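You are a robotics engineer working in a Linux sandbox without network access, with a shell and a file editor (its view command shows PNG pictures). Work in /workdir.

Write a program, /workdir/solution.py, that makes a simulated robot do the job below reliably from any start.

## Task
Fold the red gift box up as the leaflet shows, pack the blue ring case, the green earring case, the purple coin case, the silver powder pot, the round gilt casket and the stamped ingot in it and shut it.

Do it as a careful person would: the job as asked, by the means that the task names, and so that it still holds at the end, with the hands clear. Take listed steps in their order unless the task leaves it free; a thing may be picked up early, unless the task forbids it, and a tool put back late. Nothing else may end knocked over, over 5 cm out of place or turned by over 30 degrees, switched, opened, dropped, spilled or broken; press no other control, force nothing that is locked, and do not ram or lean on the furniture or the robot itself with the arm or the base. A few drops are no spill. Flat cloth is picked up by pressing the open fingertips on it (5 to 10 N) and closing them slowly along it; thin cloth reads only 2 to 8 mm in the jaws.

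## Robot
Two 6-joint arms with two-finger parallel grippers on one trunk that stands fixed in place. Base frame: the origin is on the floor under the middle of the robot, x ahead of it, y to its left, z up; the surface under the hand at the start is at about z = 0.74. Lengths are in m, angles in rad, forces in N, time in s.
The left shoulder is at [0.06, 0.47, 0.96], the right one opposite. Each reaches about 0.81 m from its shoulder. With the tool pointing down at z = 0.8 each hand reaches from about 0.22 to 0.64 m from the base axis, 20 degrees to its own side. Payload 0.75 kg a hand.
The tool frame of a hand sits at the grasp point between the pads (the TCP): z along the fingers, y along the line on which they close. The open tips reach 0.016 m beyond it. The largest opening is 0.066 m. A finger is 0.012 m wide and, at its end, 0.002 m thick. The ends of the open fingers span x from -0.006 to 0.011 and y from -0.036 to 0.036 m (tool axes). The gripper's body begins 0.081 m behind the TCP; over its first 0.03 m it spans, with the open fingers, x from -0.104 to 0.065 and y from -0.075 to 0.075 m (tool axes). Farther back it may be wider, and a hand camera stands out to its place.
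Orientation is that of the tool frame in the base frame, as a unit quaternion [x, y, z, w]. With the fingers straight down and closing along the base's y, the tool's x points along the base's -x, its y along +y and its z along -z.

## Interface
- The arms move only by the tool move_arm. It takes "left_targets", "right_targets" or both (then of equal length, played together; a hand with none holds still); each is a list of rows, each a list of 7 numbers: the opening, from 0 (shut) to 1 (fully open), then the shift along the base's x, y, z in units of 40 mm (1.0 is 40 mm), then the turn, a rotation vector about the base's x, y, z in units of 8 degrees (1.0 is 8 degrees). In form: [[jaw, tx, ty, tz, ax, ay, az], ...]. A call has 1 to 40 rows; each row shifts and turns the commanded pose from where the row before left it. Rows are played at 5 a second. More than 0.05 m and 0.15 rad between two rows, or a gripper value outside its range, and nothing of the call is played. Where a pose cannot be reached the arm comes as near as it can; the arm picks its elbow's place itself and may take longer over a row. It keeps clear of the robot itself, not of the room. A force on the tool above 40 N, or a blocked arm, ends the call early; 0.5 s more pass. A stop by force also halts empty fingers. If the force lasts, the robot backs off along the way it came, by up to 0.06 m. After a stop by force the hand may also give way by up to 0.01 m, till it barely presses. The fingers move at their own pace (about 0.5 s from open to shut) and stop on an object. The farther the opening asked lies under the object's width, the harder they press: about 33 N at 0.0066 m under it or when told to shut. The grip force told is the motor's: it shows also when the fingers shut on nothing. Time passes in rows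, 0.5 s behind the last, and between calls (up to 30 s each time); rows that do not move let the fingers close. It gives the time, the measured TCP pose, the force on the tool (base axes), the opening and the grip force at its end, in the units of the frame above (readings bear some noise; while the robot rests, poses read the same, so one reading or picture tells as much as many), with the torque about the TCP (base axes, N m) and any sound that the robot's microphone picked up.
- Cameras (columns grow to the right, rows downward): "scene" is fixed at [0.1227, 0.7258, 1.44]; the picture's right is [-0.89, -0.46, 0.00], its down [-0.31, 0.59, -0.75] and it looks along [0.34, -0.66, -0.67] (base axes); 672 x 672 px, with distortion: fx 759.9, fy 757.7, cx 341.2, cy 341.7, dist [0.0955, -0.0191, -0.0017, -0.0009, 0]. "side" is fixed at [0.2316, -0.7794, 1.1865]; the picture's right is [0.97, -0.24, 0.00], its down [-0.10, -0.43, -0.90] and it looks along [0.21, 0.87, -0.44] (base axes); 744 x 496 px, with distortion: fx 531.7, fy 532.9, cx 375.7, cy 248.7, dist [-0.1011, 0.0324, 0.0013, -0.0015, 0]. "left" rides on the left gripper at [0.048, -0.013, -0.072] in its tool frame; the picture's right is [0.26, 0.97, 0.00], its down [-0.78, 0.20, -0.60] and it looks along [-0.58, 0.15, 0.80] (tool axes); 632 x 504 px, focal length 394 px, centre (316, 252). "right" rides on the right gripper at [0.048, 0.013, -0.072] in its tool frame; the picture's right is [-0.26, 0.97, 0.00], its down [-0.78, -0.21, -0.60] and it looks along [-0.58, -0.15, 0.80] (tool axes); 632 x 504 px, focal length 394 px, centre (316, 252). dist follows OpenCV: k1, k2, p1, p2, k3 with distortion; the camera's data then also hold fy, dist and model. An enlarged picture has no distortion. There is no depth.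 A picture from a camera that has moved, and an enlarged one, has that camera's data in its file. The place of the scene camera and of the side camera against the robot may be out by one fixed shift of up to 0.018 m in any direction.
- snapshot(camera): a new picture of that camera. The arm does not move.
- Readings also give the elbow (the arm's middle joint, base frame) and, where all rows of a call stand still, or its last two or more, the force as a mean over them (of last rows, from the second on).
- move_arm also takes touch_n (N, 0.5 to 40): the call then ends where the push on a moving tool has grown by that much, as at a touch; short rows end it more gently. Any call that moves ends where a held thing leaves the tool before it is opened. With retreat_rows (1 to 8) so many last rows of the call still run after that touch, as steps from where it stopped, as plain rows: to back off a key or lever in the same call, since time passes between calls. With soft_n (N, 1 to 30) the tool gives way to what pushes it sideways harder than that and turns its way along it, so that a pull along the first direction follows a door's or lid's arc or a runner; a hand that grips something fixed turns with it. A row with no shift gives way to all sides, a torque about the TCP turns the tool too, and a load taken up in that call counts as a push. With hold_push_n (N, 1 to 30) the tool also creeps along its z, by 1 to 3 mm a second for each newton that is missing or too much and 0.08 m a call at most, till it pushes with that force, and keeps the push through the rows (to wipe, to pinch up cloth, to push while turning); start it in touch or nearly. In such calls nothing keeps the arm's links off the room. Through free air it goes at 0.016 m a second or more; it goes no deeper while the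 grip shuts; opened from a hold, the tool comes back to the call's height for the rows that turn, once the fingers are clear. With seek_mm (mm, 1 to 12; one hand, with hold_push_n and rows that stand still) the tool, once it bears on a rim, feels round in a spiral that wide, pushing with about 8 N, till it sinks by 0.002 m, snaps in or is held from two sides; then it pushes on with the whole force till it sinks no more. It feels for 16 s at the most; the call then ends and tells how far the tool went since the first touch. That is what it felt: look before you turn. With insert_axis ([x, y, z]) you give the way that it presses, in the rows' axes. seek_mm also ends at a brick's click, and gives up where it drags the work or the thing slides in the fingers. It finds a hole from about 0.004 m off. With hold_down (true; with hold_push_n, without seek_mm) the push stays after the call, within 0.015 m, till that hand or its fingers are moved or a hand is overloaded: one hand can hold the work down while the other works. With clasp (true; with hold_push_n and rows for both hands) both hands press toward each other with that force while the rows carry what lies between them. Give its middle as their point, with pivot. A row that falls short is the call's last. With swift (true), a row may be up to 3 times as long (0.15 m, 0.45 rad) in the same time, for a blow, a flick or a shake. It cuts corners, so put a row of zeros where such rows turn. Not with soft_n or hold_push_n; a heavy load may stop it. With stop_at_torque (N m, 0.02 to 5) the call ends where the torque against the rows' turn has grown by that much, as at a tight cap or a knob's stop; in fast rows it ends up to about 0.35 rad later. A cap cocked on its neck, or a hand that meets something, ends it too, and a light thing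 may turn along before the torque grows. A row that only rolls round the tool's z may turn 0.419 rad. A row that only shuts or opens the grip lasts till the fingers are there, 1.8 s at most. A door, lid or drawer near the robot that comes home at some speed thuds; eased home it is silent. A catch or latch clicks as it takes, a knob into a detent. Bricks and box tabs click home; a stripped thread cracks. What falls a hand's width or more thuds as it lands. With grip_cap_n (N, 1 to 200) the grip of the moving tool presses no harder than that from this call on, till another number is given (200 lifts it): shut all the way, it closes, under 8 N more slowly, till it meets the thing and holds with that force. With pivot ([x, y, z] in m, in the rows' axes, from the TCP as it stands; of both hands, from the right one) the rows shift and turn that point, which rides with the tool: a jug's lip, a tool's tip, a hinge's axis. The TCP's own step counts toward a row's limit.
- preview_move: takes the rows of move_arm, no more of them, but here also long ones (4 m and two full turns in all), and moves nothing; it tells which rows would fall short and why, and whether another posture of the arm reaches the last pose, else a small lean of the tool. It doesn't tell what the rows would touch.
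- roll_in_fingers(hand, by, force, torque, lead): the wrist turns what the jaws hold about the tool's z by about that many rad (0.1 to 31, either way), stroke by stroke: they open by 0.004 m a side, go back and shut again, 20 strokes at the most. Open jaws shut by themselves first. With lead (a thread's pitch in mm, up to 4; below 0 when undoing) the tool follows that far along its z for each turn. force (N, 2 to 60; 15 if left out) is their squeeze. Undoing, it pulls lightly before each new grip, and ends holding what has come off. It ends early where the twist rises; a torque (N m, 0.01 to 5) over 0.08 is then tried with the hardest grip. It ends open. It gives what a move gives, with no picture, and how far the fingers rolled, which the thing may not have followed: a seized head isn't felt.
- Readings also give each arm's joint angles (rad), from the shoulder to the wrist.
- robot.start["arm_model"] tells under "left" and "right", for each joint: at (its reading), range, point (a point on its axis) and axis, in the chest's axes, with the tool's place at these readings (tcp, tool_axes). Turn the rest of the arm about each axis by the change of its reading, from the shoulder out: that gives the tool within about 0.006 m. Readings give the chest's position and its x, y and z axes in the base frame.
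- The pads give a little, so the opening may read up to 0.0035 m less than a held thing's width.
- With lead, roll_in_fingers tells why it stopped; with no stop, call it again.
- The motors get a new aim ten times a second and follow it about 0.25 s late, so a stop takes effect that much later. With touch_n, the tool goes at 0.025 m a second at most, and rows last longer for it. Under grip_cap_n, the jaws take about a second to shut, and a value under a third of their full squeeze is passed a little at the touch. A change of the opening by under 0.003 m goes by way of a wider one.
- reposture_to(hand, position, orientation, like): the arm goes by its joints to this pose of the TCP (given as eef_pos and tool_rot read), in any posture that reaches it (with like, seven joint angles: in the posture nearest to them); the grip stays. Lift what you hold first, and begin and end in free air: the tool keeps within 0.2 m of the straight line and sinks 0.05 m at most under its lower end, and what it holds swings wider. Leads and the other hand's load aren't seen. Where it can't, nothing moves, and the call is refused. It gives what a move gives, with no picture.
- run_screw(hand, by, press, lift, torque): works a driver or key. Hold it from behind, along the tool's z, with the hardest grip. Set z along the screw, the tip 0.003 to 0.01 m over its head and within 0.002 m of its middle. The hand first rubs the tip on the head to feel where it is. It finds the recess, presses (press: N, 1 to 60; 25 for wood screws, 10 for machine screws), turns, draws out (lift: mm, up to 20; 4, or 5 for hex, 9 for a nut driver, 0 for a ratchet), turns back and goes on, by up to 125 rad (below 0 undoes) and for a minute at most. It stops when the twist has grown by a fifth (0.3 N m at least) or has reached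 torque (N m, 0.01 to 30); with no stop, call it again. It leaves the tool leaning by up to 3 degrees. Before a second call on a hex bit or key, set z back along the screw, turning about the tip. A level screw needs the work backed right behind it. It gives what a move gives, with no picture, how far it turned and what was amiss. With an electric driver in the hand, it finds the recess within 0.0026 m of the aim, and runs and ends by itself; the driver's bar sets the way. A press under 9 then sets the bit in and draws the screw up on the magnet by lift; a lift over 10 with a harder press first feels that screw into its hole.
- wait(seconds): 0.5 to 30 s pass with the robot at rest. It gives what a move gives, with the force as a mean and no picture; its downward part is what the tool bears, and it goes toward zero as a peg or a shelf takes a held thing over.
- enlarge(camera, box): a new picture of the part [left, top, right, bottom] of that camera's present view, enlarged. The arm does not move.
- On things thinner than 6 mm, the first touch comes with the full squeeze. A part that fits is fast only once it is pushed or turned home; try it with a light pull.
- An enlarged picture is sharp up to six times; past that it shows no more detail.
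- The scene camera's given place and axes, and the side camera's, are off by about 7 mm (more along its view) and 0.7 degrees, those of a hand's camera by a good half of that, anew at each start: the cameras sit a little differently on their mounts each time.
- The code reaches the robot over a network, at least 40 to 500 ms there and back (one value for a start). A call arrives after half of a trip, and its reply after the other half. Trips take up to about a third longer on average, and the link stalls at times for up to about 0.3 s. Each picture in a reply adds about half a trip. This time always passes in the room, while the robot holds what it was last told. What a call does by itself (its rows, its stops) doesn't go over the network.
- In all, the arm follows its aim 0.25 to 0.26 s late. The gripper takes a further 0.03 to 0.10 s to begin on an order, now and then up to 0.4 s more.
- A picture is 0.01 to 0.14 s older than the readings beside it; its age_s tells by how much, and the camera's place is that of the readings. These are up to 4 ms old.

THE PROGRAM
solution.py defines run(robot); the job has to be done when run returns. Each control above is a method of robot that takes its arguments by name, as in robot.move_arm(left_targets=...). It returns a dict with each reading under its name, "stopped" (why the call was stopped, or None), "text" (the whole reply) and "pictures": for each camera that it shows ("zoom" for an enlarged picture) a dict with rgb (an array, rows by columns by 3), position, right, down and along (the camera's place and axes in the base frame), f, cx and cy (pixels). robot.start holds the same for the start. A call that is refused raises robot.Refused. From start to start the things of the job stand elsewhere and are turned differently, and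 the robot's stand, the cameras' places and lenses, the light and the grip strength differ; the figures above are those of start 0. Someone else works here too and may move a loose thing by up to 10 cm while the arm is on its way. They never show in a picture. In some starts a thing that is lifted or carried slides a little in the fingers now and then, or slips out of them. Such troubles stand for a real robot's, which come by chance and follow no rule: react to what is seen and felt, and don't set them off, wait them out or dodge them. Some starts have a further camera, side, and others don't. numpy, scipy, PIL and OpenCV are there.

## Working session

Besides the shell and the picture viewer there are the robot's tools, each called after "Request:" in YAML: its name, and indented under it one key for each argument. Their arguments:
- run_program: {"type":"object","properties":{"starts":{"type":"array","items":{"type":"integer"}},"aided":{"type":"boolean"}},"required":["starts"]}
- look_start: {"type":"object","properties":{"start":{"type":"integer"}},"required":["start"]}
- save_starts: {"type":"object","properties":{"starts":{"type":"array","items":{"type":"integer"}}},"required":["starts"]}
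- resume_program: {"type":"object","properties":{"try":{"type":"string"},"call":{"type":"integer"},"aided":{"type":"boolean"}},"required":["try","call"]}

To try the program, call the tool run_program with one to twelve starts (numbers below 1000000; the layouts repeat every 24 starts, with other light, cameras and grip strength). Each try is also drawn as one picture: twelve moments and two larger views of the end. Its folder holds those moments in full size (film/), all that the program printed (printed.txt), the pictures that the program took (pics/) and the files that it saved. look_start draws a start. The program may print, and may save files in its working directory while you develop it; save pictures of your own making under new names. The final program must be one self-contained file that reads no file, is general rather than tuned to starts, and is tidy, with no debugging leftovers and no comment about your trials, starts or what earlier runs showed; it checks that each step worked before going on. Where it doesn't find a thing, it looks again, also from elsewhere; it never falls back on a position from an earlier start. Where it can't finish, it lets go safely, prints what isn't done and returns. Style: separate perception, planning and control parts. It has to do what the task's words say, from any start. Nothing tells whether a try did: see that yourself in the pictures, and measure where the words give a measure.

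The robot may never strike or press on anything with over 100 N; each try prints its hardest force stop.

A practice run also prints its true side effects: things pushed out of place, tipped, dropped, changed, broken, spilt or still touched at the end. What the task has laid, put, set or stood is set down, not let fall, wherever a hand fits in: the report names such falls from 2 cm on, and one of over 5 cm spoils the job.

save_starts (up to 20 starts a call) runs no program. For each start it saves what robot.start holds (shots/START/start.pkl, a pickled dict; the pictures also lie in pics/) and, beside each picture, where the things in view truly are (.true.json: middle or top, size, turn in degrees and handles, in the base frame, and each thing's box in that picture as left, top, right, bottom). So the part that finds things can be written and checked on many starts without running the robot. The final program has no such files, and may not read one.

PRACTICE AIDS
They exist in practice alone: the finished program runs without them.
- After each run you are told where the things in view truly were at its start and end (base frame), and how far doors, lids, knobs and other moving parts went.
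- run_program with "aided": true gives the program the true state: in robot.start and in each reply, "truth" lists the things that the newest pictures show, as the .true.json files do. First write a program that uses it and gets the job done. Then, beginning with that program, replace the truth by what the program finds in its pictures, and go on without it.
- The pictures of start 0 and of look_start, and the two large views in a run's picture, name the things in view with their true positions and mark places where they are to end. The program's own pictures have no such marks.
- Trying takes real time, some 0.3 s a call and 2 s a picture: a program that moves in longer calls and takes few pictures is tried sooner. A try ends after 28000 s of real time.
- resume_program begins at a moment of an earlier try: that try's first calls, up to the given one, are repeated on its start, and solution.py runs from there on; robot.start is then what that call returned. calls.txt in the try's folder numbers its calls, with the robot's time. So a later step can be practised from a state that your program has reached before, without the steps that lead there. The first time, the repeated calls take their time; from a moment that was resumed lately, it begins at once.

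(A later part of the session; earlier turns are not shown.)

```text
truly, at the start (base frame, m): red gift box middle [0.455, -0.005, 0.741], turned 2.0 degrees; blue ring case middle [0.34, 0.334, 0.75], turned -166.0 degrees; red gift box inside top [0.455, -0.003, 0.743], turned 2.0 degrees; green earring case middle [0.563, 0.363, 0.749], turned -60.0 degrees; purple coin case middle [0.408, -0.257, 0.748], turned 154.0 degrees; silver powder pot middle [0.446, 0.339, 0.75], turned -56.0 degrees; round gilt casket middle [0.56, -0.212, 0.75], turned -21.0 degrees; stamped ingot middle [0.506, -0.301, 0.748], turned 147.0 degrees; red gift box lid flap middle [0.444, 0.258, 0.741], turned to 0.0 degrees (shut 90.0, open 0.0); red gift box left front ear middle [0.339, -0.104, 0.741], turned to -0.0 degrees (shut 90.0, open 0.0); red gift box lid middle [0.447, 0.175, 0.741], turned to -0.0 degrees (shut 90.0, open 0.0); red gift box left side middle [0.335, -0.01, 0.741], turned to 0.0 degrees (shut 90.0, open 0.0); red gift box left lid wing middle [0.338, 0.174, 0.741], turned to 0.0 degrees (shut 90.0, open 0.0); red gift box wall top middle [0.46, -0.124, 0.741], turned to -0.0 degrees (shut 90.0, open 0.0); red gift box front wall middle [0.458, -0.098, 0.741], turned to -0.0 degrees (shut 90.0, open 0.0); red gift box inner wall middle [0.461, -0.151, 0.741], turned to -0.0 degrees (shut 90.0, open 0.0)
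truly, at the end (base frame, m): red gift box middle [0.415, -0.045, 0.741], turned 1.0 degrees; blue ring case middle [0.34, 0.334, 0.75], turned -166.0 degrees; red gift box inside top [0.415, -0.043, 0.743], turned 1.0 degrees; green earring case middle [0.563, 0.363, 0.749], turned -60.0 degrees; purple coin case middle [0.406, -0.352, 0.748], turned 118.0 degrees; silver powder pot middle [0.446, 0.339, 0.75], turned -56.0 degrees; round gilt casket middle [0.56, -0.212, 0.75], turned -21.0 degrees; stamped ingot middle [0.506, -0.301, 0.748], turned 147.0 degrees; red gift box lid flap middle [0.413, 0.218, 0.742], turned to 0.1 degrees (shut 90.0, open 0.0); red gift box inner wall middle [0.416, -0.186, 0.764], turned to 27.5 degrees (shut 90.0, open 0.0); red gift box wall top middle [0.416, -0.164, 0.749], turned to 1.8 degrees (shut 90.0, open 0.0); red gift box left lid wing middle [0.304, 0.137, 0.742], turned to 0.3 degrees (shut 90.0, open 0.0); red gift box left front ear middle [0.296, -0.141, 0.742], turned to 0.1 degrees (shut 90.0, open 0.0); red gift box lid middle [0.413, 0.135, 0.742], turned to -0.1 degrees (shut 90.0, open 0.0); red gift box front wall middle [0.416, -0.138, 0.745], turned to 8.8 degrees (shut 90.0, open 0.0); wooden cloth tray middle [0.455, -0.605, 0.75], turned 0.0 degrees
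truly, parts that move: red gift box lid flap turns from 90 (shut) to 0 (open) degrees: 0 at the start, 0 to 0.1 on the way, 0.1 at the end; red gift box left front ear turns from 90 (shut) to 0 (open) degrees: -0 at the start, -0 to 0.2 on the way, 0.1 at the end; red gift box lid turns from 90 (shut) to 0 (open) degrees: -0 at the start, -0.3 to 0.1 on the way, -0.1 at the end; red gift box left side turns from 90 (shut) to 0 (open) degrees: 0 at the start, 0 to 0.1 on the way, 0.1 at the end; red gift box left lid wing turns from 90 (shut) to 0 (open) degrees: 0 at the start, 0 to 0.3 on the way, 0.3 at the end; red gift box wall top turns from 90 (shut) to 0 (open) degrees: -0 at the start, -3.4 to 9.5 on the way, 1.8 at the end; red gift box front wall turns from 90 (shut) to 0 (open) degrees: -0 at the start, -0.3 to 26.3 on the way, 8.8 at the end; red gift box inner wall turns from 90 (shut) to 0 (open) degrees: -0 at the start, -0 to 86 on the way, 27.5 at the end
The box is folded, packed and shut.

start 8: the program ran to its end; ended at 279 s after 128 calls; force stops 1, the hardest at 40 N; side effects: none; picture: runs/029_start8/film.png
truly, at the start (base frame, m): red gift box middle [0.455, 0.085, 0.741], turned 25.0 degrees; blue ring case middle [0.509, 0.388, 0.75], turned 87.0 degrees; red gift box inside top [0.455, 0.086, 0.743], turned 25.0 degrees; green earring case middle [0.402, 0.513, 0.749], turned 126.0 degrees; purple coin case middle [0.525, -0.331, 0.748], turned 17.0 degrees; silver powder pot middle [0.634, 0.44, 0.75], turned -158.0 degrees; round gilt casket middle [0.432, -0.143, 0.75], turned -45.0 degrees; stamped ingot middle [0.528, -0.183, 0.748], turned -16.0 degrees; red gift box left front ear middle [0.387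, -0.052, 0.741], turned to -0.0 degrees (shut 90.0, open 0.0); red gift box left side middle [0.346, 0.034, 0.741], turned to 0.0 degrees (shut 90.0, open 0.0); red gift box front wall middle [0.495, 0.001, 0.741], turned to -0.0 degrees (shut 90.0, open 0.0); red gift box wall top middle [0.506, -0.024, 0.741], turned to -0.0 degrees (shut 90.0, open 0.0); red gift box left back ear middle [0.308, 0.118, 0.741], turned to 0.0 degrees (shut 90.0, open 0.0); red gift box inner wall middle [0.517, -0.048, 0.741], turned to -0.0 degrees (shut 90.0, open 0.0); red gift box right lid wing middle [0.477, 0.297, 0.741], turned to 0.0 degrees (shut 90.0, open 0.0); red gift box back wall middle [0.416, 0.169, 0.741], turned to -0.0 degrees (shut 90.0, open 0.0)
truly, at the end (base frame, m): red gift box middle [0.411, -0.046, 0.741], turned 3.0 degrees; blue ring case middle [0.509, 0.388, 0.75], turned 87.0 degrees; red gift box inside top [0.411, -0.044, 0.743], turned 3.0 degrees; green earring case middle [0.402, 0.513, 0.749], turned 126.0 degrees; purple coin case middle [0.525, -0.331, 0.748], turned 17.0 degrees; silver powder pot middle [0.634, 0.44, 0.75], turned -158.0 degrees; round gilt casket middle [0.425, -0.344, 0.75], turned -60.0 degrees; stamped ingot middle [0.344, -0.344, 0.748], turned 30.0 degrees; red gift box lid flap middle [0.396, 0.217, 0.742], turned to 0.3 degrees (shut 90.0, open 0.0); red gift box inner wall middle [0.418, -0.164, 0.782], turned to 15.7 degrees (shut 90.0, open 0.0); wooden cloth tray middle [0.455, -0.505, 0.75], turned 0.0 degrees; red gift box wall top middle [0.418, -0.162, 0.755], turned to 57.9 degrees (shut 90.0, open 0.0); red gift box left front ear middle [0.297, -0.148, 0.742], turned to 0.2 degrees (shut 90.0, open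 0.0); red gift box front wall middle [0.416, -0.138, 0.747], turned to 12.9 degrees (shut 90.0, open 0.0); red gift box left lid wing middle [0.291, 0.13, 0.742], turned to 0.9 degrees (shut 90.0, open 0.0); red gift box lid middle [0.401, 0.134, 0.742], turned to -0.3 degrees (shut 90.0, open 0.0)
truly, parts that move: red gift box left front ear turns from 90 (shut) to 0 (open) degrees: -0 at the start, -0 to 0.2 on the way, 0.2 at the end; red gift box left side turns from 90 (shut) to 0 (open) degrees: 0 at the start, 0 to 0.1 on the way, 0.1 at the end; red gift box front wall turns from 90 (shut) to 0 (open) degrees: -0 at the start, -0.8 to 53.8 on the way, 12.9 at the end; red gift box wall top turns from 90 (shut) to 0 (open) degrees: -0 at the start, -0.8 to 101.9 on the way, 57.9 at the end; red gift box left back ear turns from 90 (shut) to 0 (open) degrees: 0 at the start, 0 to 0.4 on the way, 0.4 at the end; red gift box inner wall turns from 90 (shut) to 0 (open) degrees: -0 at the start, -0 to 77.7 on the way, 15.7 at the end; red gift box right lid wing turns from 90 (shut) to 0 (open) degrees: 0 at the start, 0 to 0.3 on the way, 0.3 at the end; red gift box back wall turns from 90 (shut) to 0 (open) degrees: -0 at the start, -0.1 to 0.5 on the way, 0.2 at the end
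The box is folded, packed and shut.

start 9: the program ran to its end; ended at 240 s after 102 calls; force stops 0; side effects: none; picture: runs/029_start9/film.png
truly, at the start (base frame, m): red gift box middle [0.419, -0.042, 0.741], turned 7.0 degrees; blue ring case middle [0.664, 0.365, 0.75], turned -158.0 degrees; red gift box inside top [0.419, -0.04, 0.743], turned 7.0 degrees; green earring case middle [0.483, 0.416, 0.749], turned 84.0 degrees; purple coin case middle [0.399, -0.418, 0.748], turned 163.0 degrees; silver powder pot middle [0.416, 0.374, 0.75], turned -161.0 degrees; round gilt casket middle [0.571, -0.289, 0.75], turned -100.0 degrees; stamped ingot middle [0.46, -0.252, 0.748], turned 50.0 degrees; red gift box left front ear middle [0.311, -0.15, 0.741], turned to -0.0 degrees (shut 90.0, open 0.0); red gift box left lid wing middle [0.289, 0.127, 0.741], turned to 0.0 degrees (shut 90.0, open 0.0); red gift box lid middle [0.398, 0.137, 0.741], turned to -0.0 degrees (shut 90.0, open 0.0); red gift box left side middle [0.3, -0.056, 0.741], turned to 0.0 degrees (shut 90.0, open 0.0); red gift box left back ear middle [0.289, 0.036, 0.741], turned to 0.0 degrees (shut 90.0, open 0.0); red gift box front wall middle [0.43, -0.134, 0.741], turned to -0.0 degrees (shut 90.0, open 0.0); red gift box wall top middle [0.433, -0.161, 0.741], turned to -0.0 degrees (shut 90.0, open 0.0); red gift box back wall middle [0.408, 0.05, 0.741], turned to -0.0 degrees (shut 90.0, open 0.0)
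truly, at the end (base frame, m): red gift box middle [0.41, -0.048, 0.742], turned 5.0 degrees; blue ring case middle [0.664, 0.365, 0.75], turned -158.0 degrees; red gift box inside top [0.41, -0.047, 0.743], turned 5.0 degrees; green earring case middle [0.483, 0.416, 0.749], turned 84.0 degrees; purple coin case middle [0.399, -0.418, 0.748], turned 163.0 degrees; silver powder pot middle [0.416, 0.374, 0.75], turned -161.0 degrees; round gilt casket middle [0.571, -0.289, 0.75], turned -100.0 degrees; stamped ingot middle [0.49, -0.328, 0.748], turned -1.0 degrees; red gift box lid flap middle [0.388, 0.214, 0.742], turned to 0.1 degrees (shut 90.0, open 0.0); red gift box inner wall middle [0.42, -0.166, 0.781], turned to 17.7 degrees (shut 90.0, open 0.0); red gift box wall top middle [0.42, -0.164, 0.755], turned to 57.2 degrees (shut 90.0, open 0.0); red gift box left front ear middle [0.299, -0.153, 0.742], turned to 0.2 degrees (shut 90.0, open 0.0); red gift box front wall middle [0.418, -0.14, 0.747], turned to 12.3 degrees (shut 90.0, open 0.0); red gift box lid middle [0.395, 0.131, 0.742], turned to -0.0 degrees (shut 90.0, open 0.0); red gift box left lid wing middle [0.286, 0.125, 0.742], turned to 0.4 degrees (shut 90.0, open 0.0); wooden cloth tray middle [0.455, -0.605, 0.75], turned 0.0 degrees
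truly, parts that move: red gift box left front ear turns from 90 (shut) to 0 (open) degrees: -0 at the start, -0 to 0.2 on the way, 0.2 at the end; red gift box left lid wing turns from 90 (shut) to 0 (open) degrees: 0 at the start, 0 to 0.5 on the way, 0.4 at the end; red gift box lid turns from 90 (shut) to 0 (open) degrees: -0 at the start, -0.2 to -0 on the way, -0 at the end; red gift box left side turns from 90 (shut) to 0 (open) degrees: 0 at the start, 0 to 0.2 on the way, 0.2 at the end; red gift box left back ear turns from 90 (shut) to 0 (open) degrees: 0 at the start, 0 to 0.4 on the way, 0.4 at the end; red gift box front wall turns from 90 (shut) to 0 (open) degrees: -0 at the start, -0.4 to 56 on the way, 12.3 at the end; red gift box wall top turns from 90 (shut) to 0 (open) degrees: -0 at the start, -3.3 to 100.6 on the way, 57.2 at the end; red gift box back wall turns from 90 (shut) to 0 (open) degrees: -0 at the start, -0.1 to 0.5 on the way, 0 at the end
The box is folded, packed and shut.

start 10: the program ran to its end; ended at 333 s after 146 calls; force stops 0; side effects: none; picture: runs/029_start10/film.png
truly, at the start (base frame, m): red gift box middle [0.429, -0.106, 0.741], turned -8.0 degrees; blue ring case middle [0.502, 0.432, 0.75], turned 41.0 degrees; red gift box inside top [0.43, -0.104, 0.743], turned -8.0 degrees; green earring case middle [0.588, 0.188, 0.749], turned 24.0 degrees; purple coin case middle [0.424, -0.429, 0.748], turned 115.0 degrees; silver powder pot middle [0.426, 0.251, 0.75], turned -160.0 degrees; round gilt casket middle [0.608, -0.276, 0.75], turned -162.0 degrees; stamped ingot middle [0.428, -0.325, 0.748], turned -6.0 degrees; red gift box left lid wing middle [0.348, 0.091, 0.741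], turned to 0.0 degrees (shut 90.0, open 0.0); red gift box inner wall middle [0.408, -0.251, 0.741], turned to -0.0 degrees (shut 90.0, open 0.0); red gift box wall top middle [0.412, -0.225, 0.741], turned to -0.0 degrees (shut 90.0, open 0.0); red gift box front wall middle [0.416, -0.198, 0.741], turned to -0.0 degrees (shut 90.0, open 0.0); red gift box left back ear middle [0.324, 0.003, 0.741], turned to 0.0 degrees (shut 90.0, open 0.0); red gift box lid middle [0.456, 0.072, 0.741], turned to -0.0 degrees (shut 90.0, open 0.0); red gift box right front ear middle [0.534, -0.218, 0.741], turned to -0.0 degrees (shut 90.0, open 0.0); red gift box lid flap middle [0.468, 0.154, 0.741], turned to 0.0 degrees (shut 90.0, open 0.0)
truly, at the end (base frame, m): red gift box middle [0.414, -0.05, 0.741], turned 1.0 degrees; blue ring case middle [0.502, 0.432, 0.75], turned 41.0 degrees; red gift box inside top [0.414, -0.048, 0.743], turned 1.0 degrees; green earring case middle [0.588, 0.188, 0.749], turned 24.0 degrees; purple coin case middle [0.424, -0.429, 0.748], turned 115.0 degrees; silver powder pot middle [0.489, 0.3, 0.75], turned -161.0 degrees; round gilt casket middle [0.608, -0.276, 0.75], turned -162.0 degrees; stamped ingot middle [0.497, -0.365, 0.748], turned 0.0 degrees; red gift box lid flap middle [0.408, 0.213, 0.742], turned to 0.3 degrees (shut 90.0, open 0.0); red gift box inner wall middle [0.417, -0.164, 0.784], turned to 27.1 degrees (shut 90.0, open 0.0); red gift box wall top middle [0.417, -0.165, 0.758], turned to 53.3 degrees (shut 90.0, open 0.0); red gift box left front ear middle [0.296, -0.147, 0.742], turned to 0.9 degrees (shut 90.0, open 0.0); red gift box left lid wing middle [0.3, 0.131, 0.742], turned to 0.2 degrees (shut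 90.0, open 0.0); red gift box front wall middle [0.416, -0.142, 0.748], turned to 16.1 degrees (shut 90.0, open 0.0); red gift box lid middle [0.41, 0.13, 0.742], turned to -0.0 degrees (shut 90.0, open 0.0); red gift box right lid wing middle [0.52, 0.136, 0.742], turned to 0.2 degrees (shut 90.0, open 0.0)
truly, parts that move: red gift box left lid wing turns from 90 (shut) to 0 (open) degrees: 0 at the start, 0 to 0.2 on the way, 0.2 at the end; red gift box inner wall turns from 90 (shut) to 0 (open) degrees: -0 at the start, -0 to 98.2 on the way, 27.1 at the end; red gift box wall top turns from 90 (shut) to 0 (open) degrees: -0 at the start, -4.5 to 93.4 on the way, 53.3 at the end; red gift box front wall turns from 90 (shut) to 0 (open) degrees: -0 at the start, -0.3 to 54.9 on the way, 16.1 at the end; red gift box left back ear turns from 90 (shut) to 0 (open) degrees: 0 at the start, 0 to 0.4 on the way, 0.4 at the end; red gift box lid turns from 90 (shut) to 0 (open) degrees: -0 at the start, -0.4 to 0.1 on the way, -0 at the end; red gift box right front ear turns from 90 (shut) to 0 (open) degrees: -0 at the start, -0 to 0.9 on the way, 0.9 at the end; red gift box lid flap turns from 90 (shut) to 0 (open) degrees: 0 at the start, 0 to 0.3 on the way, 0.3 at the end
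The box is folded, packed and shut.

start 11: the program ran to its end; ended at 287 s after 134 calls; force stops 0; side effects: none; picture: runs/029_start11/film.png
truly, at the start (base frame, m): red gift box middle [0.479, 0.035, 0.741], turned 2.0 degrees; blue ring case middle [0.543, 0.421, 0.75], turned 42.0 degrees; red gift box inside top [0.478, 0.037, 0.743], turned 2.0 degrees; green earring case middle [0.443, 0.375, 0.749], turned 57.0 degrees; purple coin case middle [0.382, -0.201, 0.748], turned -13.0 degrees; silver powder pot middle [0.368, 0.362, 0.75], turned 140.0 degrees; round gilt casket middle [0.684, -0.359, 0.75], turned 21.0 degrees; stamped ingot middle [0.461, -0.312, 0.748], turned 165.0 degrees; red gift box left lid wing middle [0.364, 0.215, 0.741], turned to 0.0 degrees (shut 90.0, open 0.0); red gift box left back ear middle [0.356, 0.124, 0.741], turned to 0.0 degrees (shut 90.0, open 0.0); red gift box lid middle [0.474, 0.215, 0.741], turned to -0.0 degrees (shut 90.0, open 0.0); red gift box back wall middle [0.476, 0.128, 0.741], turned to -0.0 degrees (shut 90.0, open 0.0); red gift box left side middle [0.358, 0.032, 0.741], turned to 0.0 degrees (shut 90.0, open 0.0); red gift box lid flap middle [0.471, 0.298, 0.741], turned to 0.0 degrees (shut 90.0, open 0.0); red gift box left front ear middle [0.361, -0.063, 0.741], turned to -0.0 degrees (shut 90.0, open 0.0); red gift box right lid wing middle [0.583, 0.221, 0.741], turned to 0.0 degrees (shut 90.0, open 0.0)
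truly, at the end (base frame, m): red gift box middle [0.417, -0.03, 0.742], turned -4.0 degrees; blue ring case middle [0.543, 0.421, 0.75], turned 42.0 degrees; red gift box inside top [0.417, -0.028, 0.743], turned -4.0 degrees; green earring case middle [0.443, 0.375, 0.749], turned 57.0 degrees; purple coin case middle [0.34, -0.34, 0.748], turned -59.0 degrees; silver powder pot middle [0.345, 0.314, 0.75], turned 163.0 degrees; round gilt casket middle [0.684, -0.359, 0.75], turned 21.0 degrees; stamped ingot middle [0.536, -0.303, 0.748], turned -150.0 degrees; red gift box lid flap middle [0.433, 0.233, 0.742], turned to 0.2 degrees (shut 90.0, open 0.0); red gift box inner wall middle [0.409, -0.16, 0.776], turned to 50.9 degrees (shut 90.0, open 0.0); red gift box left lid wing middle [0.319, 0.16, 0.742], turned to 0.3 degrees (shut 90.0, open 0.0); red gift box wall top middle [0.41, -0.148, 0.754], turned to 2.5 degrees (shut 90.0, open 0.0); red gift box lid middle [0.428, 0.15, 0.742], turned to -0.1 degrees (shut 90.0, open 0.0); red gift box left front ear middle [0.292, -0.117, 0.742], turned to 0.8 degrees (shut 90.0, open 0.0); red gift box front wall middle [0.412, -0.122, 0.747], turned to 14.0 degrees (shut 90.0, open 0.0); red gift box left back ear middle [0.303, 0.069, 0.742], turned to 0.2 degrees (shut 90.0, open 0.0)
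truly, parts that move: red gift box left lid wing turns from 90 (shut) to 0 (open) degrees: 0 at the start, 0 to 0.4 on the way, 0.3 at the end; red gift box left back ear turns from 90 (shut) to 0 (open) degrees: 0 at the start, 0 to 0.2 on the way, 0.2 at the end; red gift box lid turns from 90 (shut) to 0 (open) degrees: -0 at the start, -0.4 to 0.1 on the way, -0.1 at the end; red gift box back wall turns from 90 (shut) to 0 (open) degrees: -0 at the start, -0.9 to 0.3 on the way, 0 at the end; red gift box left side turns from 90 (shut) to 0 (open) degrees: 0 at the start, 0 to 0.2 on the way, 0.2 at the end; red gift box lid flap turns from 90 (shut) to 0 (open) degrees: 0 at the start, 0 to 0.2 on the way, 0.2 at the end; red gift box left front ear turns from 90 (shut) to 0 (open) degrees: -0 at the start, -0 to 0.9 on the way, 0.8 at the end; red gift box right lid wing turns from 90 (shut) to 0 (open) degrees: 0 at the start, 0 to 0.2 on the way, 0.2 at the end
The box is folded, packed and shut.

start 12: the program ran to its end; ended at 333 s after 163 calls; force stops 0; side effects: none; picture: runs/029_start12/film.png
truly, at the start (base frame, m): red gift box middle [0.473, -0.032, 0.741], turned 22.0 degrees; blue ring case middle [0.464, 0.315, 0.75], turned 149.0 degrees; red gift box inside top [0.472, -0.03, 0.743], turned 22.0 degrees; green earring case middle [0.541, 0.275, 0.749], turned 126.0 degrees; purple coin case middle [0.419, -0.428, 0.748], turned 32.0 degrees; silver powder pot middle [0.645, 0.268, 0.75], turned -148.0 degrees; round gilt casket middle [0.344, -0.389, 0.75], turned 149.0 degrees; stamped ingot middle [0.548, -0.419, 0.748], turned 26.0 degrees; red gift box left lid wing middle [0.303, 0.097, 0.741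], turned to 0.0 degrees (shut 90.0, open 0.0); red gift box lid middle [0.406, 0.135, 0.741], turned to -0.0 degrees (shut 90.0, open 0.0); red gift box left front ear middle [0.397, -0.165, 0.741], turned to -0.0 degrees (shut 90.0, open 0.0); red gift box lid flap middle [0.375, 0.212, 0.741], turned to 0.0 degrees (shut 90.0, open 0.0); red gift box left back ear middle [0.327, 0.009, 0.741], turned to 0.0 degrees (shut 90.0, open 0.0); red gift box left side middle [0.361, -0.077, 0.741], turned to 0.0 degrees (shut 90.0, open 0.0); red gift box back wall middle [0.438, 0.054, 0.741], turned to -0.0 degrees (shut 90.0, open 0.0); red gift box right lid wing middle [0.507, 0.179, 0.741], turned to 0.0 degrees (shut 90.0, open 0.0)
truly, at the end (base frame, m): red gift box middle [0.412, -0.036, 0.741], turned 2.0 degrees; blue ring case middle [0.464, 0.315, 0.75], turned 149.0 degrees; red gift box inside top [0.412, -0.035, 0.743], turned 2.0 degrees; green earring case middle [0.541, 0.275, 0.749], turned 126.0 degrees; purple coin case middle [0.419, -0.428, 0.748], turned 32.0 degrees; silver powder pot middle [0.645, 0.268, 0.75], turned -148.0 degrees; round gilt casket middle [0.344, -0.389, 0.75], turned 149.0 degrees; stamped ingot middle [0.548, -0.419, 0.748], turned 26.0 degrees; red gift box lid flap middle [0.402, 0.227, 0.742], turned to 0.2 degrees (shut 90.0, open 0.0); red gift box inner wall middle [0.417, -0.15, 0.783], turned to 27.7 degrees (shut 90.0, open 0.0); red gift box wall top middle [0.417, -0.152, 0.757], turned to 54.5 degrees (shut 90.0, open 0.0); red gift box left lid wing middle [0.296, 0.142, 0.742], turned to 0.2 degrees (shut 90.0, open 0.0); red gift box left front ear middle [0.296, -0.136, 0.742], turned to 0.9 degrees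 (shut 90.0, open 0.0); red gift box lid middle [0.405, 0.144, 0.742], turned to -0.1 degrees (shut 90.0, open 0.0); red gift box front wall middle [0.416, -0.128, 0.748], turned to 15.1 degrees (shut 90.0, open 0.0); red gift box right lid wing middle [0.515, 0.151, 0.742], turned to 0.1 degrees (shut 90.0, open 0.0)
truly, parts that move: red gift box left lid wing turns from 90 (shut) to 0 (open) degrees: 0 at the start, 0 to 0.2 on the way, 0.2 at the end; red gift box lid turns from 90 (shut) to 0 (open) degrees: -0 at the start, -0.3 to 0.4 on the way, -0.1 at the end; red gift box left front ear turns from 90 (shut) to 0 (open) degrees: -0 at the start, -0 to 0.9 on the way, 0.9 at the end; red gift box lid flap turns from 90 (shut) to 0 (open) degrees: 0 at the start, 0 to 0.2 on the way, 0.2 at the end; red gift box left back ear turns from 90 (shut) to 0 (open) degrees: 0 at the start, 0 to 1.4 on the way, 1.1 at the end; red gift box left side turns from 90 (shut) to 0 (open) degrees: 0 at the start, 0 to 0.2 on the way, 0.2 at the end; red gift box back wall turns from 90 (shut) to 0 (open) degrees: -0 at the start, -0.9 to 1.7 on the way, 0.1 at the end; red gift box right lid wing turns from 90 (shut) to 0 (open) degrees: 0 at the start, 0 to 0.1 on the way, 0.1 at the end
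The box is folded, packed and shut.
```

```bash
cd /workdir; cat b.sh; wc -l fin/*.py; cat x29.py; cat tmp/ed.py; cat l.sh fr.sh bt.sh
```

```text
#!/bin/bash
# b.sh [dev [xN.py]] : builds solution.py from fin/
cd /workdir; cat fin/[1-5]_*.py > solution.py
if [ "$1" = dev ]; then cat fin/dev.py $2 >> solution.py; fi
python3 -c "import ast;ast.parse(open('solution.py').read())"; wc -l solution.py
   309 fin/1_models.py
   584 fin/2_perception.py
   469 fin/3_planning.py
   805 fin/4_control.py
   198 fin/5_job.py
   101 fin/dev.py
  2466 total

def O(*keys): return [by_outer_finger(*k) for k in keys]
HEAD=O((-182,34,56,-42),(-180,6,56,-42),(-152,6,56,-42),(-150,24,50,-42),(-144,32,42,-42))
WAYS={'early':HEAD+O((-130,16,32,-42),(-129,17,10,-42),(-124.5,25,10,-41),(-119.5,34.5,10,-38),(-112,42,10,-35)),
      'late':HEAD+O((-130,16,36,-42),(-124.5,25,36,-41),(-119,34,36,-38),(-112,41,36,-35),(-112,41,10,-35)),
      'twice':HEAD+O((-132,18,36,-42),(-125,28,36,-42),(-124,29,20,-42),(-113,17,20,-44),(-108,25,20,-40),(-106,30,11,-36))}
def clamp_test(arms,way,bend):
    est,hand=arms.est,arms.right; keys=WAYS[way]; log('== clamp',way,'|',tru())
    grip=front_grip(est,keys+BEND+UNBEND)
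    arms.go({hand:hand.travel(*grip.key(*keys[0]),gap=keys[0][2])},grip_cap_n=40)
    ok=arms.move({hand:sweep(hand,grip,keys[:5],7)})
    for leg in zip(keys[4:],keys[5:]): ok=ok and arms.move({hand:sweep(hand,grip,leg,5)})
    ok=ok and trace(arms,grip,[keys[-1],BEND[0]],4,20,11,exact=True) and arms.move({hand:hand.stay(4,gap=0)}) and 1<hand.opening<6
    log('   clamped',ok)
    if ok and bend and trace(arms,grip,BEND,6,25):
        arms.move({hand:hand.stay(SETTING)}); hand.relax()
        arms.move({hand:sweep(hand,grip,BEND[-1:]+UNBEND[:2],7)+hand.stay(2,gap=30)+hand.line(*grip.key(*UNBEND[2]),gap=WIDE)})
    else:
        hand.relax(); arms.move({hand:hand.stay(3,gap=30)+hand.shift(-hand.aimed()[1][:,2]*0.07)})
    est.disturb(0.004,1.5)
    for hinge,angle,spread in (('front',15,15),('top',55 if bend else 4,25 if bend else 3),('inner',17,12)): est.expect(hinge,angle,spread)
    face_front(arms,[{'front':f,'top':55 if bend else 4,'inner':17} for f in (0,10,20,30)])
def test(job):
    arms,est=job.arms,job.est; st=job.stations['front']; job.clear('front'); locate(arms,arms.left,here=False)
    ks=[0,1,2,3,4,5,6,8,9,10,11,12]; i=ks.index(D.k); way=list(WAYS)[i%3]; kind=i//3
    crease(arms,'inner',st,(14,24,24,14)[kind])
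    def hold():
        bring(arms,st,2); locate(arms,arms.left,here=False); hold_down(arms,arms.left,(10,50),44,24,lean=est.way(0,-2)); face_front(arms)
    hold()
    if kind==2: flatten_inner_wall(arms)
    clamp_test(arms,way,kind!=3)
    if kind==3:
        flatten_inner_wall(arms); let_go(arms,arms.left); arms.park()
        crease(arms,'inner',st,40); hold(); clamp_test(arms,way,True)
    let_go(arms,arms.left); arms.park()
Job.steps=lambda s:[('survey',s.survey),('test',partial(test,s))]
Job.attempt=lambda s,step,afresh=False:None if afresh else dev_attempt(s,step)
def sub(path,old,new,count=1):
    s=open(path).read(); assert s.count(old)>=1,(path,old[:60]); assert count!=1 or s.count(old)==1,('many',old[:60]); open(path,'w').write(s.replace(old,new))
def span(path,start,end,new):
    s=open(path).read(); a=s.index(start); b=s.index(end,a); open(path,'w').write(s[:a]+new+s[b:])
M,V,P,C,J,DEV=['/workdir/fin/'+n for n in('1_models.py','2_perception.py','3_planning.py','4_control.py','5_job.py','dev.py')]
#!/bin/bash
# l.sh RUN START PATTERN [lines] [which] : log from the which-th match
f=/workdir/runs/$1_start$2/log.txt
n=$(grep -n -- "$3" $f | sed -n "${5:-1}p" | cut -d: -f1)
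sed -n "$n,$((n+${4:-30}))p" $f | sed -e 's/be[+-]=[0-9]* //g; s/ B\[[^]]*\],[-0-9]*,t0$//; s/(the readings are from.*//; s/roll_inner_wall/roll/; s/look locate:[0-9]*/look/' | cut -c1-170
#!/bin/bash
# fr.sh RUN START : front wall story
f=/workdir/runs/$1_start$2/log.txt; n=$(grep -n "crease ('inner'" $f | head -1 | cut -d: -f1); m=$(grep -n "crease ('wing-'\|== end" $f | head -1 | cut -d: -f1)
sed -n "$n,${m}p" $f | grep "^==\|look\|clicks\|click" | grep -v "look.* l ok" | sed -e 's/ s[+-]=[0-9]*//g; s/ [bf]e[+-]=[0-9]*//g; s/ B\[[^]]*\],[-0-9]*,t0$//; s/look [a-z_]*:[0-9]* //; s/ [0-9.]*s B\[[^]]*\]//; s/ m[0-9]*,[0-9]*//; s/ t=[0-9]*//; s/front=/f/g; s/inner=/i/g; s/top=/t/g; s/ [0-9]*\/[0-9]*//g; s/== //' | tr '\n' ';' | cut -c1-${3:-1100}; echo
#!/bin/bash
# bt.sh RUN START which [lines]
f=/workdir/runs/$1_start$2/log.txt; n=$(grep -n "== bend_top" $f | sed -n "$3p" | cut -d: -f1)
sed -n "$((n+1)),$((n+${4:-24}))p" $f | sed -e 's/ s[+-]=[0-9]*//g; s/ [bf]e[+-]=[0-9]*//g; s/ B\[[^]]*\],[-0-9]*,t0$//; s/bend_top:[0-9]*\([0-9]\) r/\1/; s/front=/f/g; s/inner=/i/g; s/top=/t/g; s/^#[0-9]* //' | cut -c1-110
```

```bash
cd /workdir; cat fin/5_job.py
```

```text
# ======================================================================================================================
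# The job
# ======================================================================================================================

class Job:
    WING, FLAP = (90, 164), (56, 110)

    def __init__(self, robot):
        self.robot, self.est, self.table = robot, Estimate(), Table()
        self.arms = Arms(robot, self.est)
        self.stations = {}

    def steps(self):
        return [('find the blank and the things', self.survey),
                ('fold the side walls up', self.fold_sides),
                ('fold the ears in', self.fold_ears),
                ('fold the front wall and lock its tabs', self.fold_front),
                ("fold the lid's wings and flap", self.fold_lid),
                *((f'pack the {name}', partial(self.pack, name)) for name in ITEMS),
                ('shut the lid', self.shut)]

    def find_blank(self, views):
        shots = [(view, view.camera) for view in views]
        self.est.x[Estimate.BOX] = find_box(shots, {}, np.array([0.47, 0.0]), 0.3, np.radians(np.arange(-180, 180, 3)))

    def survey(self):
        """Finds the blank, calibrates both arms on it, and maps the table."""
        arms, est = self.arms, self.est
        self.find_blank(map(View, self.robot.start['pictures'].values()))
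        for hand in arms.hands.values():
            arms.repose(hand, home_pose(hand.name))
        points, seen = {arms.left: (0, 180), arms.right: (0, -70)}, []
        for place in BOX_VIEWS * 3:
            arms.go({hand: hand.glide(*box_view(est, hand.name, est.at(*point), *place), gap=WIDE) for hand, point in points.items()})
            views = {hand: arms.picture(hand) for hand in points}
            found = [est.see_box(hand.name, hand.q, view) for hand, view in views.items()]
            if not any(found):
                self.find_blank([*views.values(), View(self.robot.snapshot(camera='scene')['pictures']['scene'])])
                est.disturb(0.02, 4)
            seen += [(hand.name, hand.q, view) for hand, view in views.items()]
            if min(est.box_seen.values()) >= len(BOX_VIEWS):
                break
        else:
            raise Failed('the blank cannot be made out')
        for name, q, view in seen:
            self.table.take(TableView(view, est.camera(name, q)), ())
        self.search(ITEMS, 3)
        self.stations = plan_stations(self.table.edge)

    def search(self, names, least=1):
        """Looks over the table afresh, from one place after another, until these things are found."""
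        arms, table = self.arms, self.table
        table.items = {name: item for name, item in table.items.items() if name not in names}
        for count, place in enumerate(TABLE_VIEWS):
            if count >= least and all(name in table.items for name in names):
                break
            arms.go({hand: hand.travel(*table_view(name, *place), gap=WIDE) for name, hand in arms.hands.items()})
            for hand in arms.hands.values():
                table.take(arms.sight(hand), names)
        arms.park()

    def find_again(self, name, places):
        """Looks for a thing at these places, and then all over the table."""
        arms = self.arms
        for place, roll in product(places, (-55, 55)):
            hand = arms.left if place[1] > 0 else arms.right
            arms.park(arms.right if hand is arms.left else arms.left)
            arms.go({hand: hand.travel(*thing_view(self.est, hand.name, place, roll), gap=WIDE)})
            self.table.take(arms.sight(hand), [name])
            if name in self.table.items:
                return
        self.search([name])
        if name not in self.table.items:
            raise Failed(f'the {name} is not to be found')

    def move_thing(self, name, choose):
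        """Moves a thing as choose(mover) plans it, over and again if it is lost. Tells whether there was a plan."""
        places = [self.est.box[:2]]
        for _ in range(6):
            lost = name not in self.table.items
            if lost:
                self.find_again(name, places)
            places = [self.table.items[name].at]
            transfer = approach(self.arms, self.table, name, choose, lost)
            if transfer:
                if shift_thing(self.arms, self.table, name, transfer):
                    return True
                places.append(transfer.put.place[:2])
            elif name in self.table.items:
                return False
        raise Failed(f'the {name} cannot be got hold of')

    def set_aside(self, name, margin):
        return self.move_thing(name, lambda mover: mover.aside(margin))

    def clear(self, *stations):
        """Moves the things that lie where card or fingers will come on the way through these stations."""
        margin = work_margin(self.table, [self.est.box] + [self.stations[name].pose for name in stations])
        for name, item in list(self.table.items.items()):
            if margin[self.table.cells(item.at[None])] < radius(ITEMS[name]) + 0.015:
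                self.set_aside(name, margin)
        self.arms.park()

    def fold_sides(self):
        self.clear(*self.stations)
        locate(self.arms, self.arms.left, here=False)
        for name in ('side-', 'side+'):
            crease(self.arms, name, self.stations[name], 86, 154)

    def fold_ears(self):
        arms = self.arms
        for end, station, hand, holder, spot, tilt in (('back', 'back ears', arms.left, arms.right, (25, -150), 28),
                                                       ('front', 'front', arms.right, arms.left, (25, 200), 24)):
            bring(arms, self.stations[station])
            hold_down(arms, holder, spot, tilt, 14)
            for side in '-+':
                fold_ear(arms, hand, f'{end} ear{side}')
            let_go(arms, holder)
            arms.park()

    def fold_front(self):
        self.search(ITEMS, 2)
        self.clear('front', 'wing-', 'lid')
        fold_front(self.arms, self.stations['front'])

    def fold_lid(self):
        crease(self.arms, 'wing-', self.stations['wing-'], *self.WING)
        crease(self.arms, 'wing+', self.stations['lid'], *self.WING)
        crease(self.arms, 'flap', self.stations['lid'], *self.FLAP)
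        bring(self.arms, self.stations['lid'])
        for hand in self.arms.hands.values():
            locate(self.arms, hand, here=False)
            self.arms.park()

    def pack(self, name):
        """Packs one thing, by way of a nearer spot if it lies too far off to be picked up nearly upright."""
        arms, est = self.arms, self.est
        for _ in range(4):
            if self.move_thing(name, Mover.into_box):
                hand = min(arms.hands.values(), key=lambda h: np.linalg.norm(h.pose()[0] - est.at(0, 0)))
                arms.go({hand: hand.shift(UP * 0.03, gap=WIDE) + hand.stay(2)})
                sight = arms.sight(hand)
                if sight.cover(name, self.table.items[name].at, TABLE + THICK / 1000) > 0.6:
                    recognise(est, hand, sight.view)
                    return
                del self.table.items[name]
            elif lies_in_box(est, self.table.items[name].at):
                return
            elif not self.set_aside(name, work_margin(self.table, [est.box, est.box])):
                break
        raise Failed(f'the {name} cannot be brought into the box')

    def shut(self):
        arms = self.arms
        arms.park()
        gape = 180 - self.est.angles['back'] - self.est.angles['lid']
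        for _ in range(5):
            (press_lid if gape < 12 else shut_lid)(arms)
            gape = lid_gape(arms)
            if gape < 2.5:
                return
        if gape > 5:
            raise Failed('the lid does not stay shut')

    def attempt(self, step, afresh=False):
        """Runs a step, if need be after a fresh look at the box. Gives what went wrong, or None."""
        try:
            if afresh:
                self.est.disturb(0.008, 3)
                locate(self.arms, self.arms.left, here=False)
                self.arms.park()
            step()
        except (Failed, self.robot.Refused) as trouble:
            self.withdraw()
            return str(trouble)
        return None

    def withdraw(self):
        """Lets go of everything and takes the hands away."""
        for hand in self.arms.hands.values():
            with suppress(Failed, self.robot.Refused):
                hand.relax()
                self.arms.move({hand: hand.shift(UP * 0.002, push=NO_PUSH) + hand.stay(3, gap=min(WIDE, hand.opening + 12))
                                + hand.shift(-hand.aimed()[1][:, 2] * 0.05)})
                self.arms.park(hand)


def run(robot):
    job = Job(robot)
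    steps = job.steps()
    for done, (_, step) in enumerate(steps):
        trouble = job.attempt(step) and job.attempt(step, afresh=done > 0)
        if trouble:
            print(f'Stopped: {trouble}. Not done:', '; '.join(what for what, _ in steps[done:]))
            return
    print('The box is folded, packed and shut.')
```

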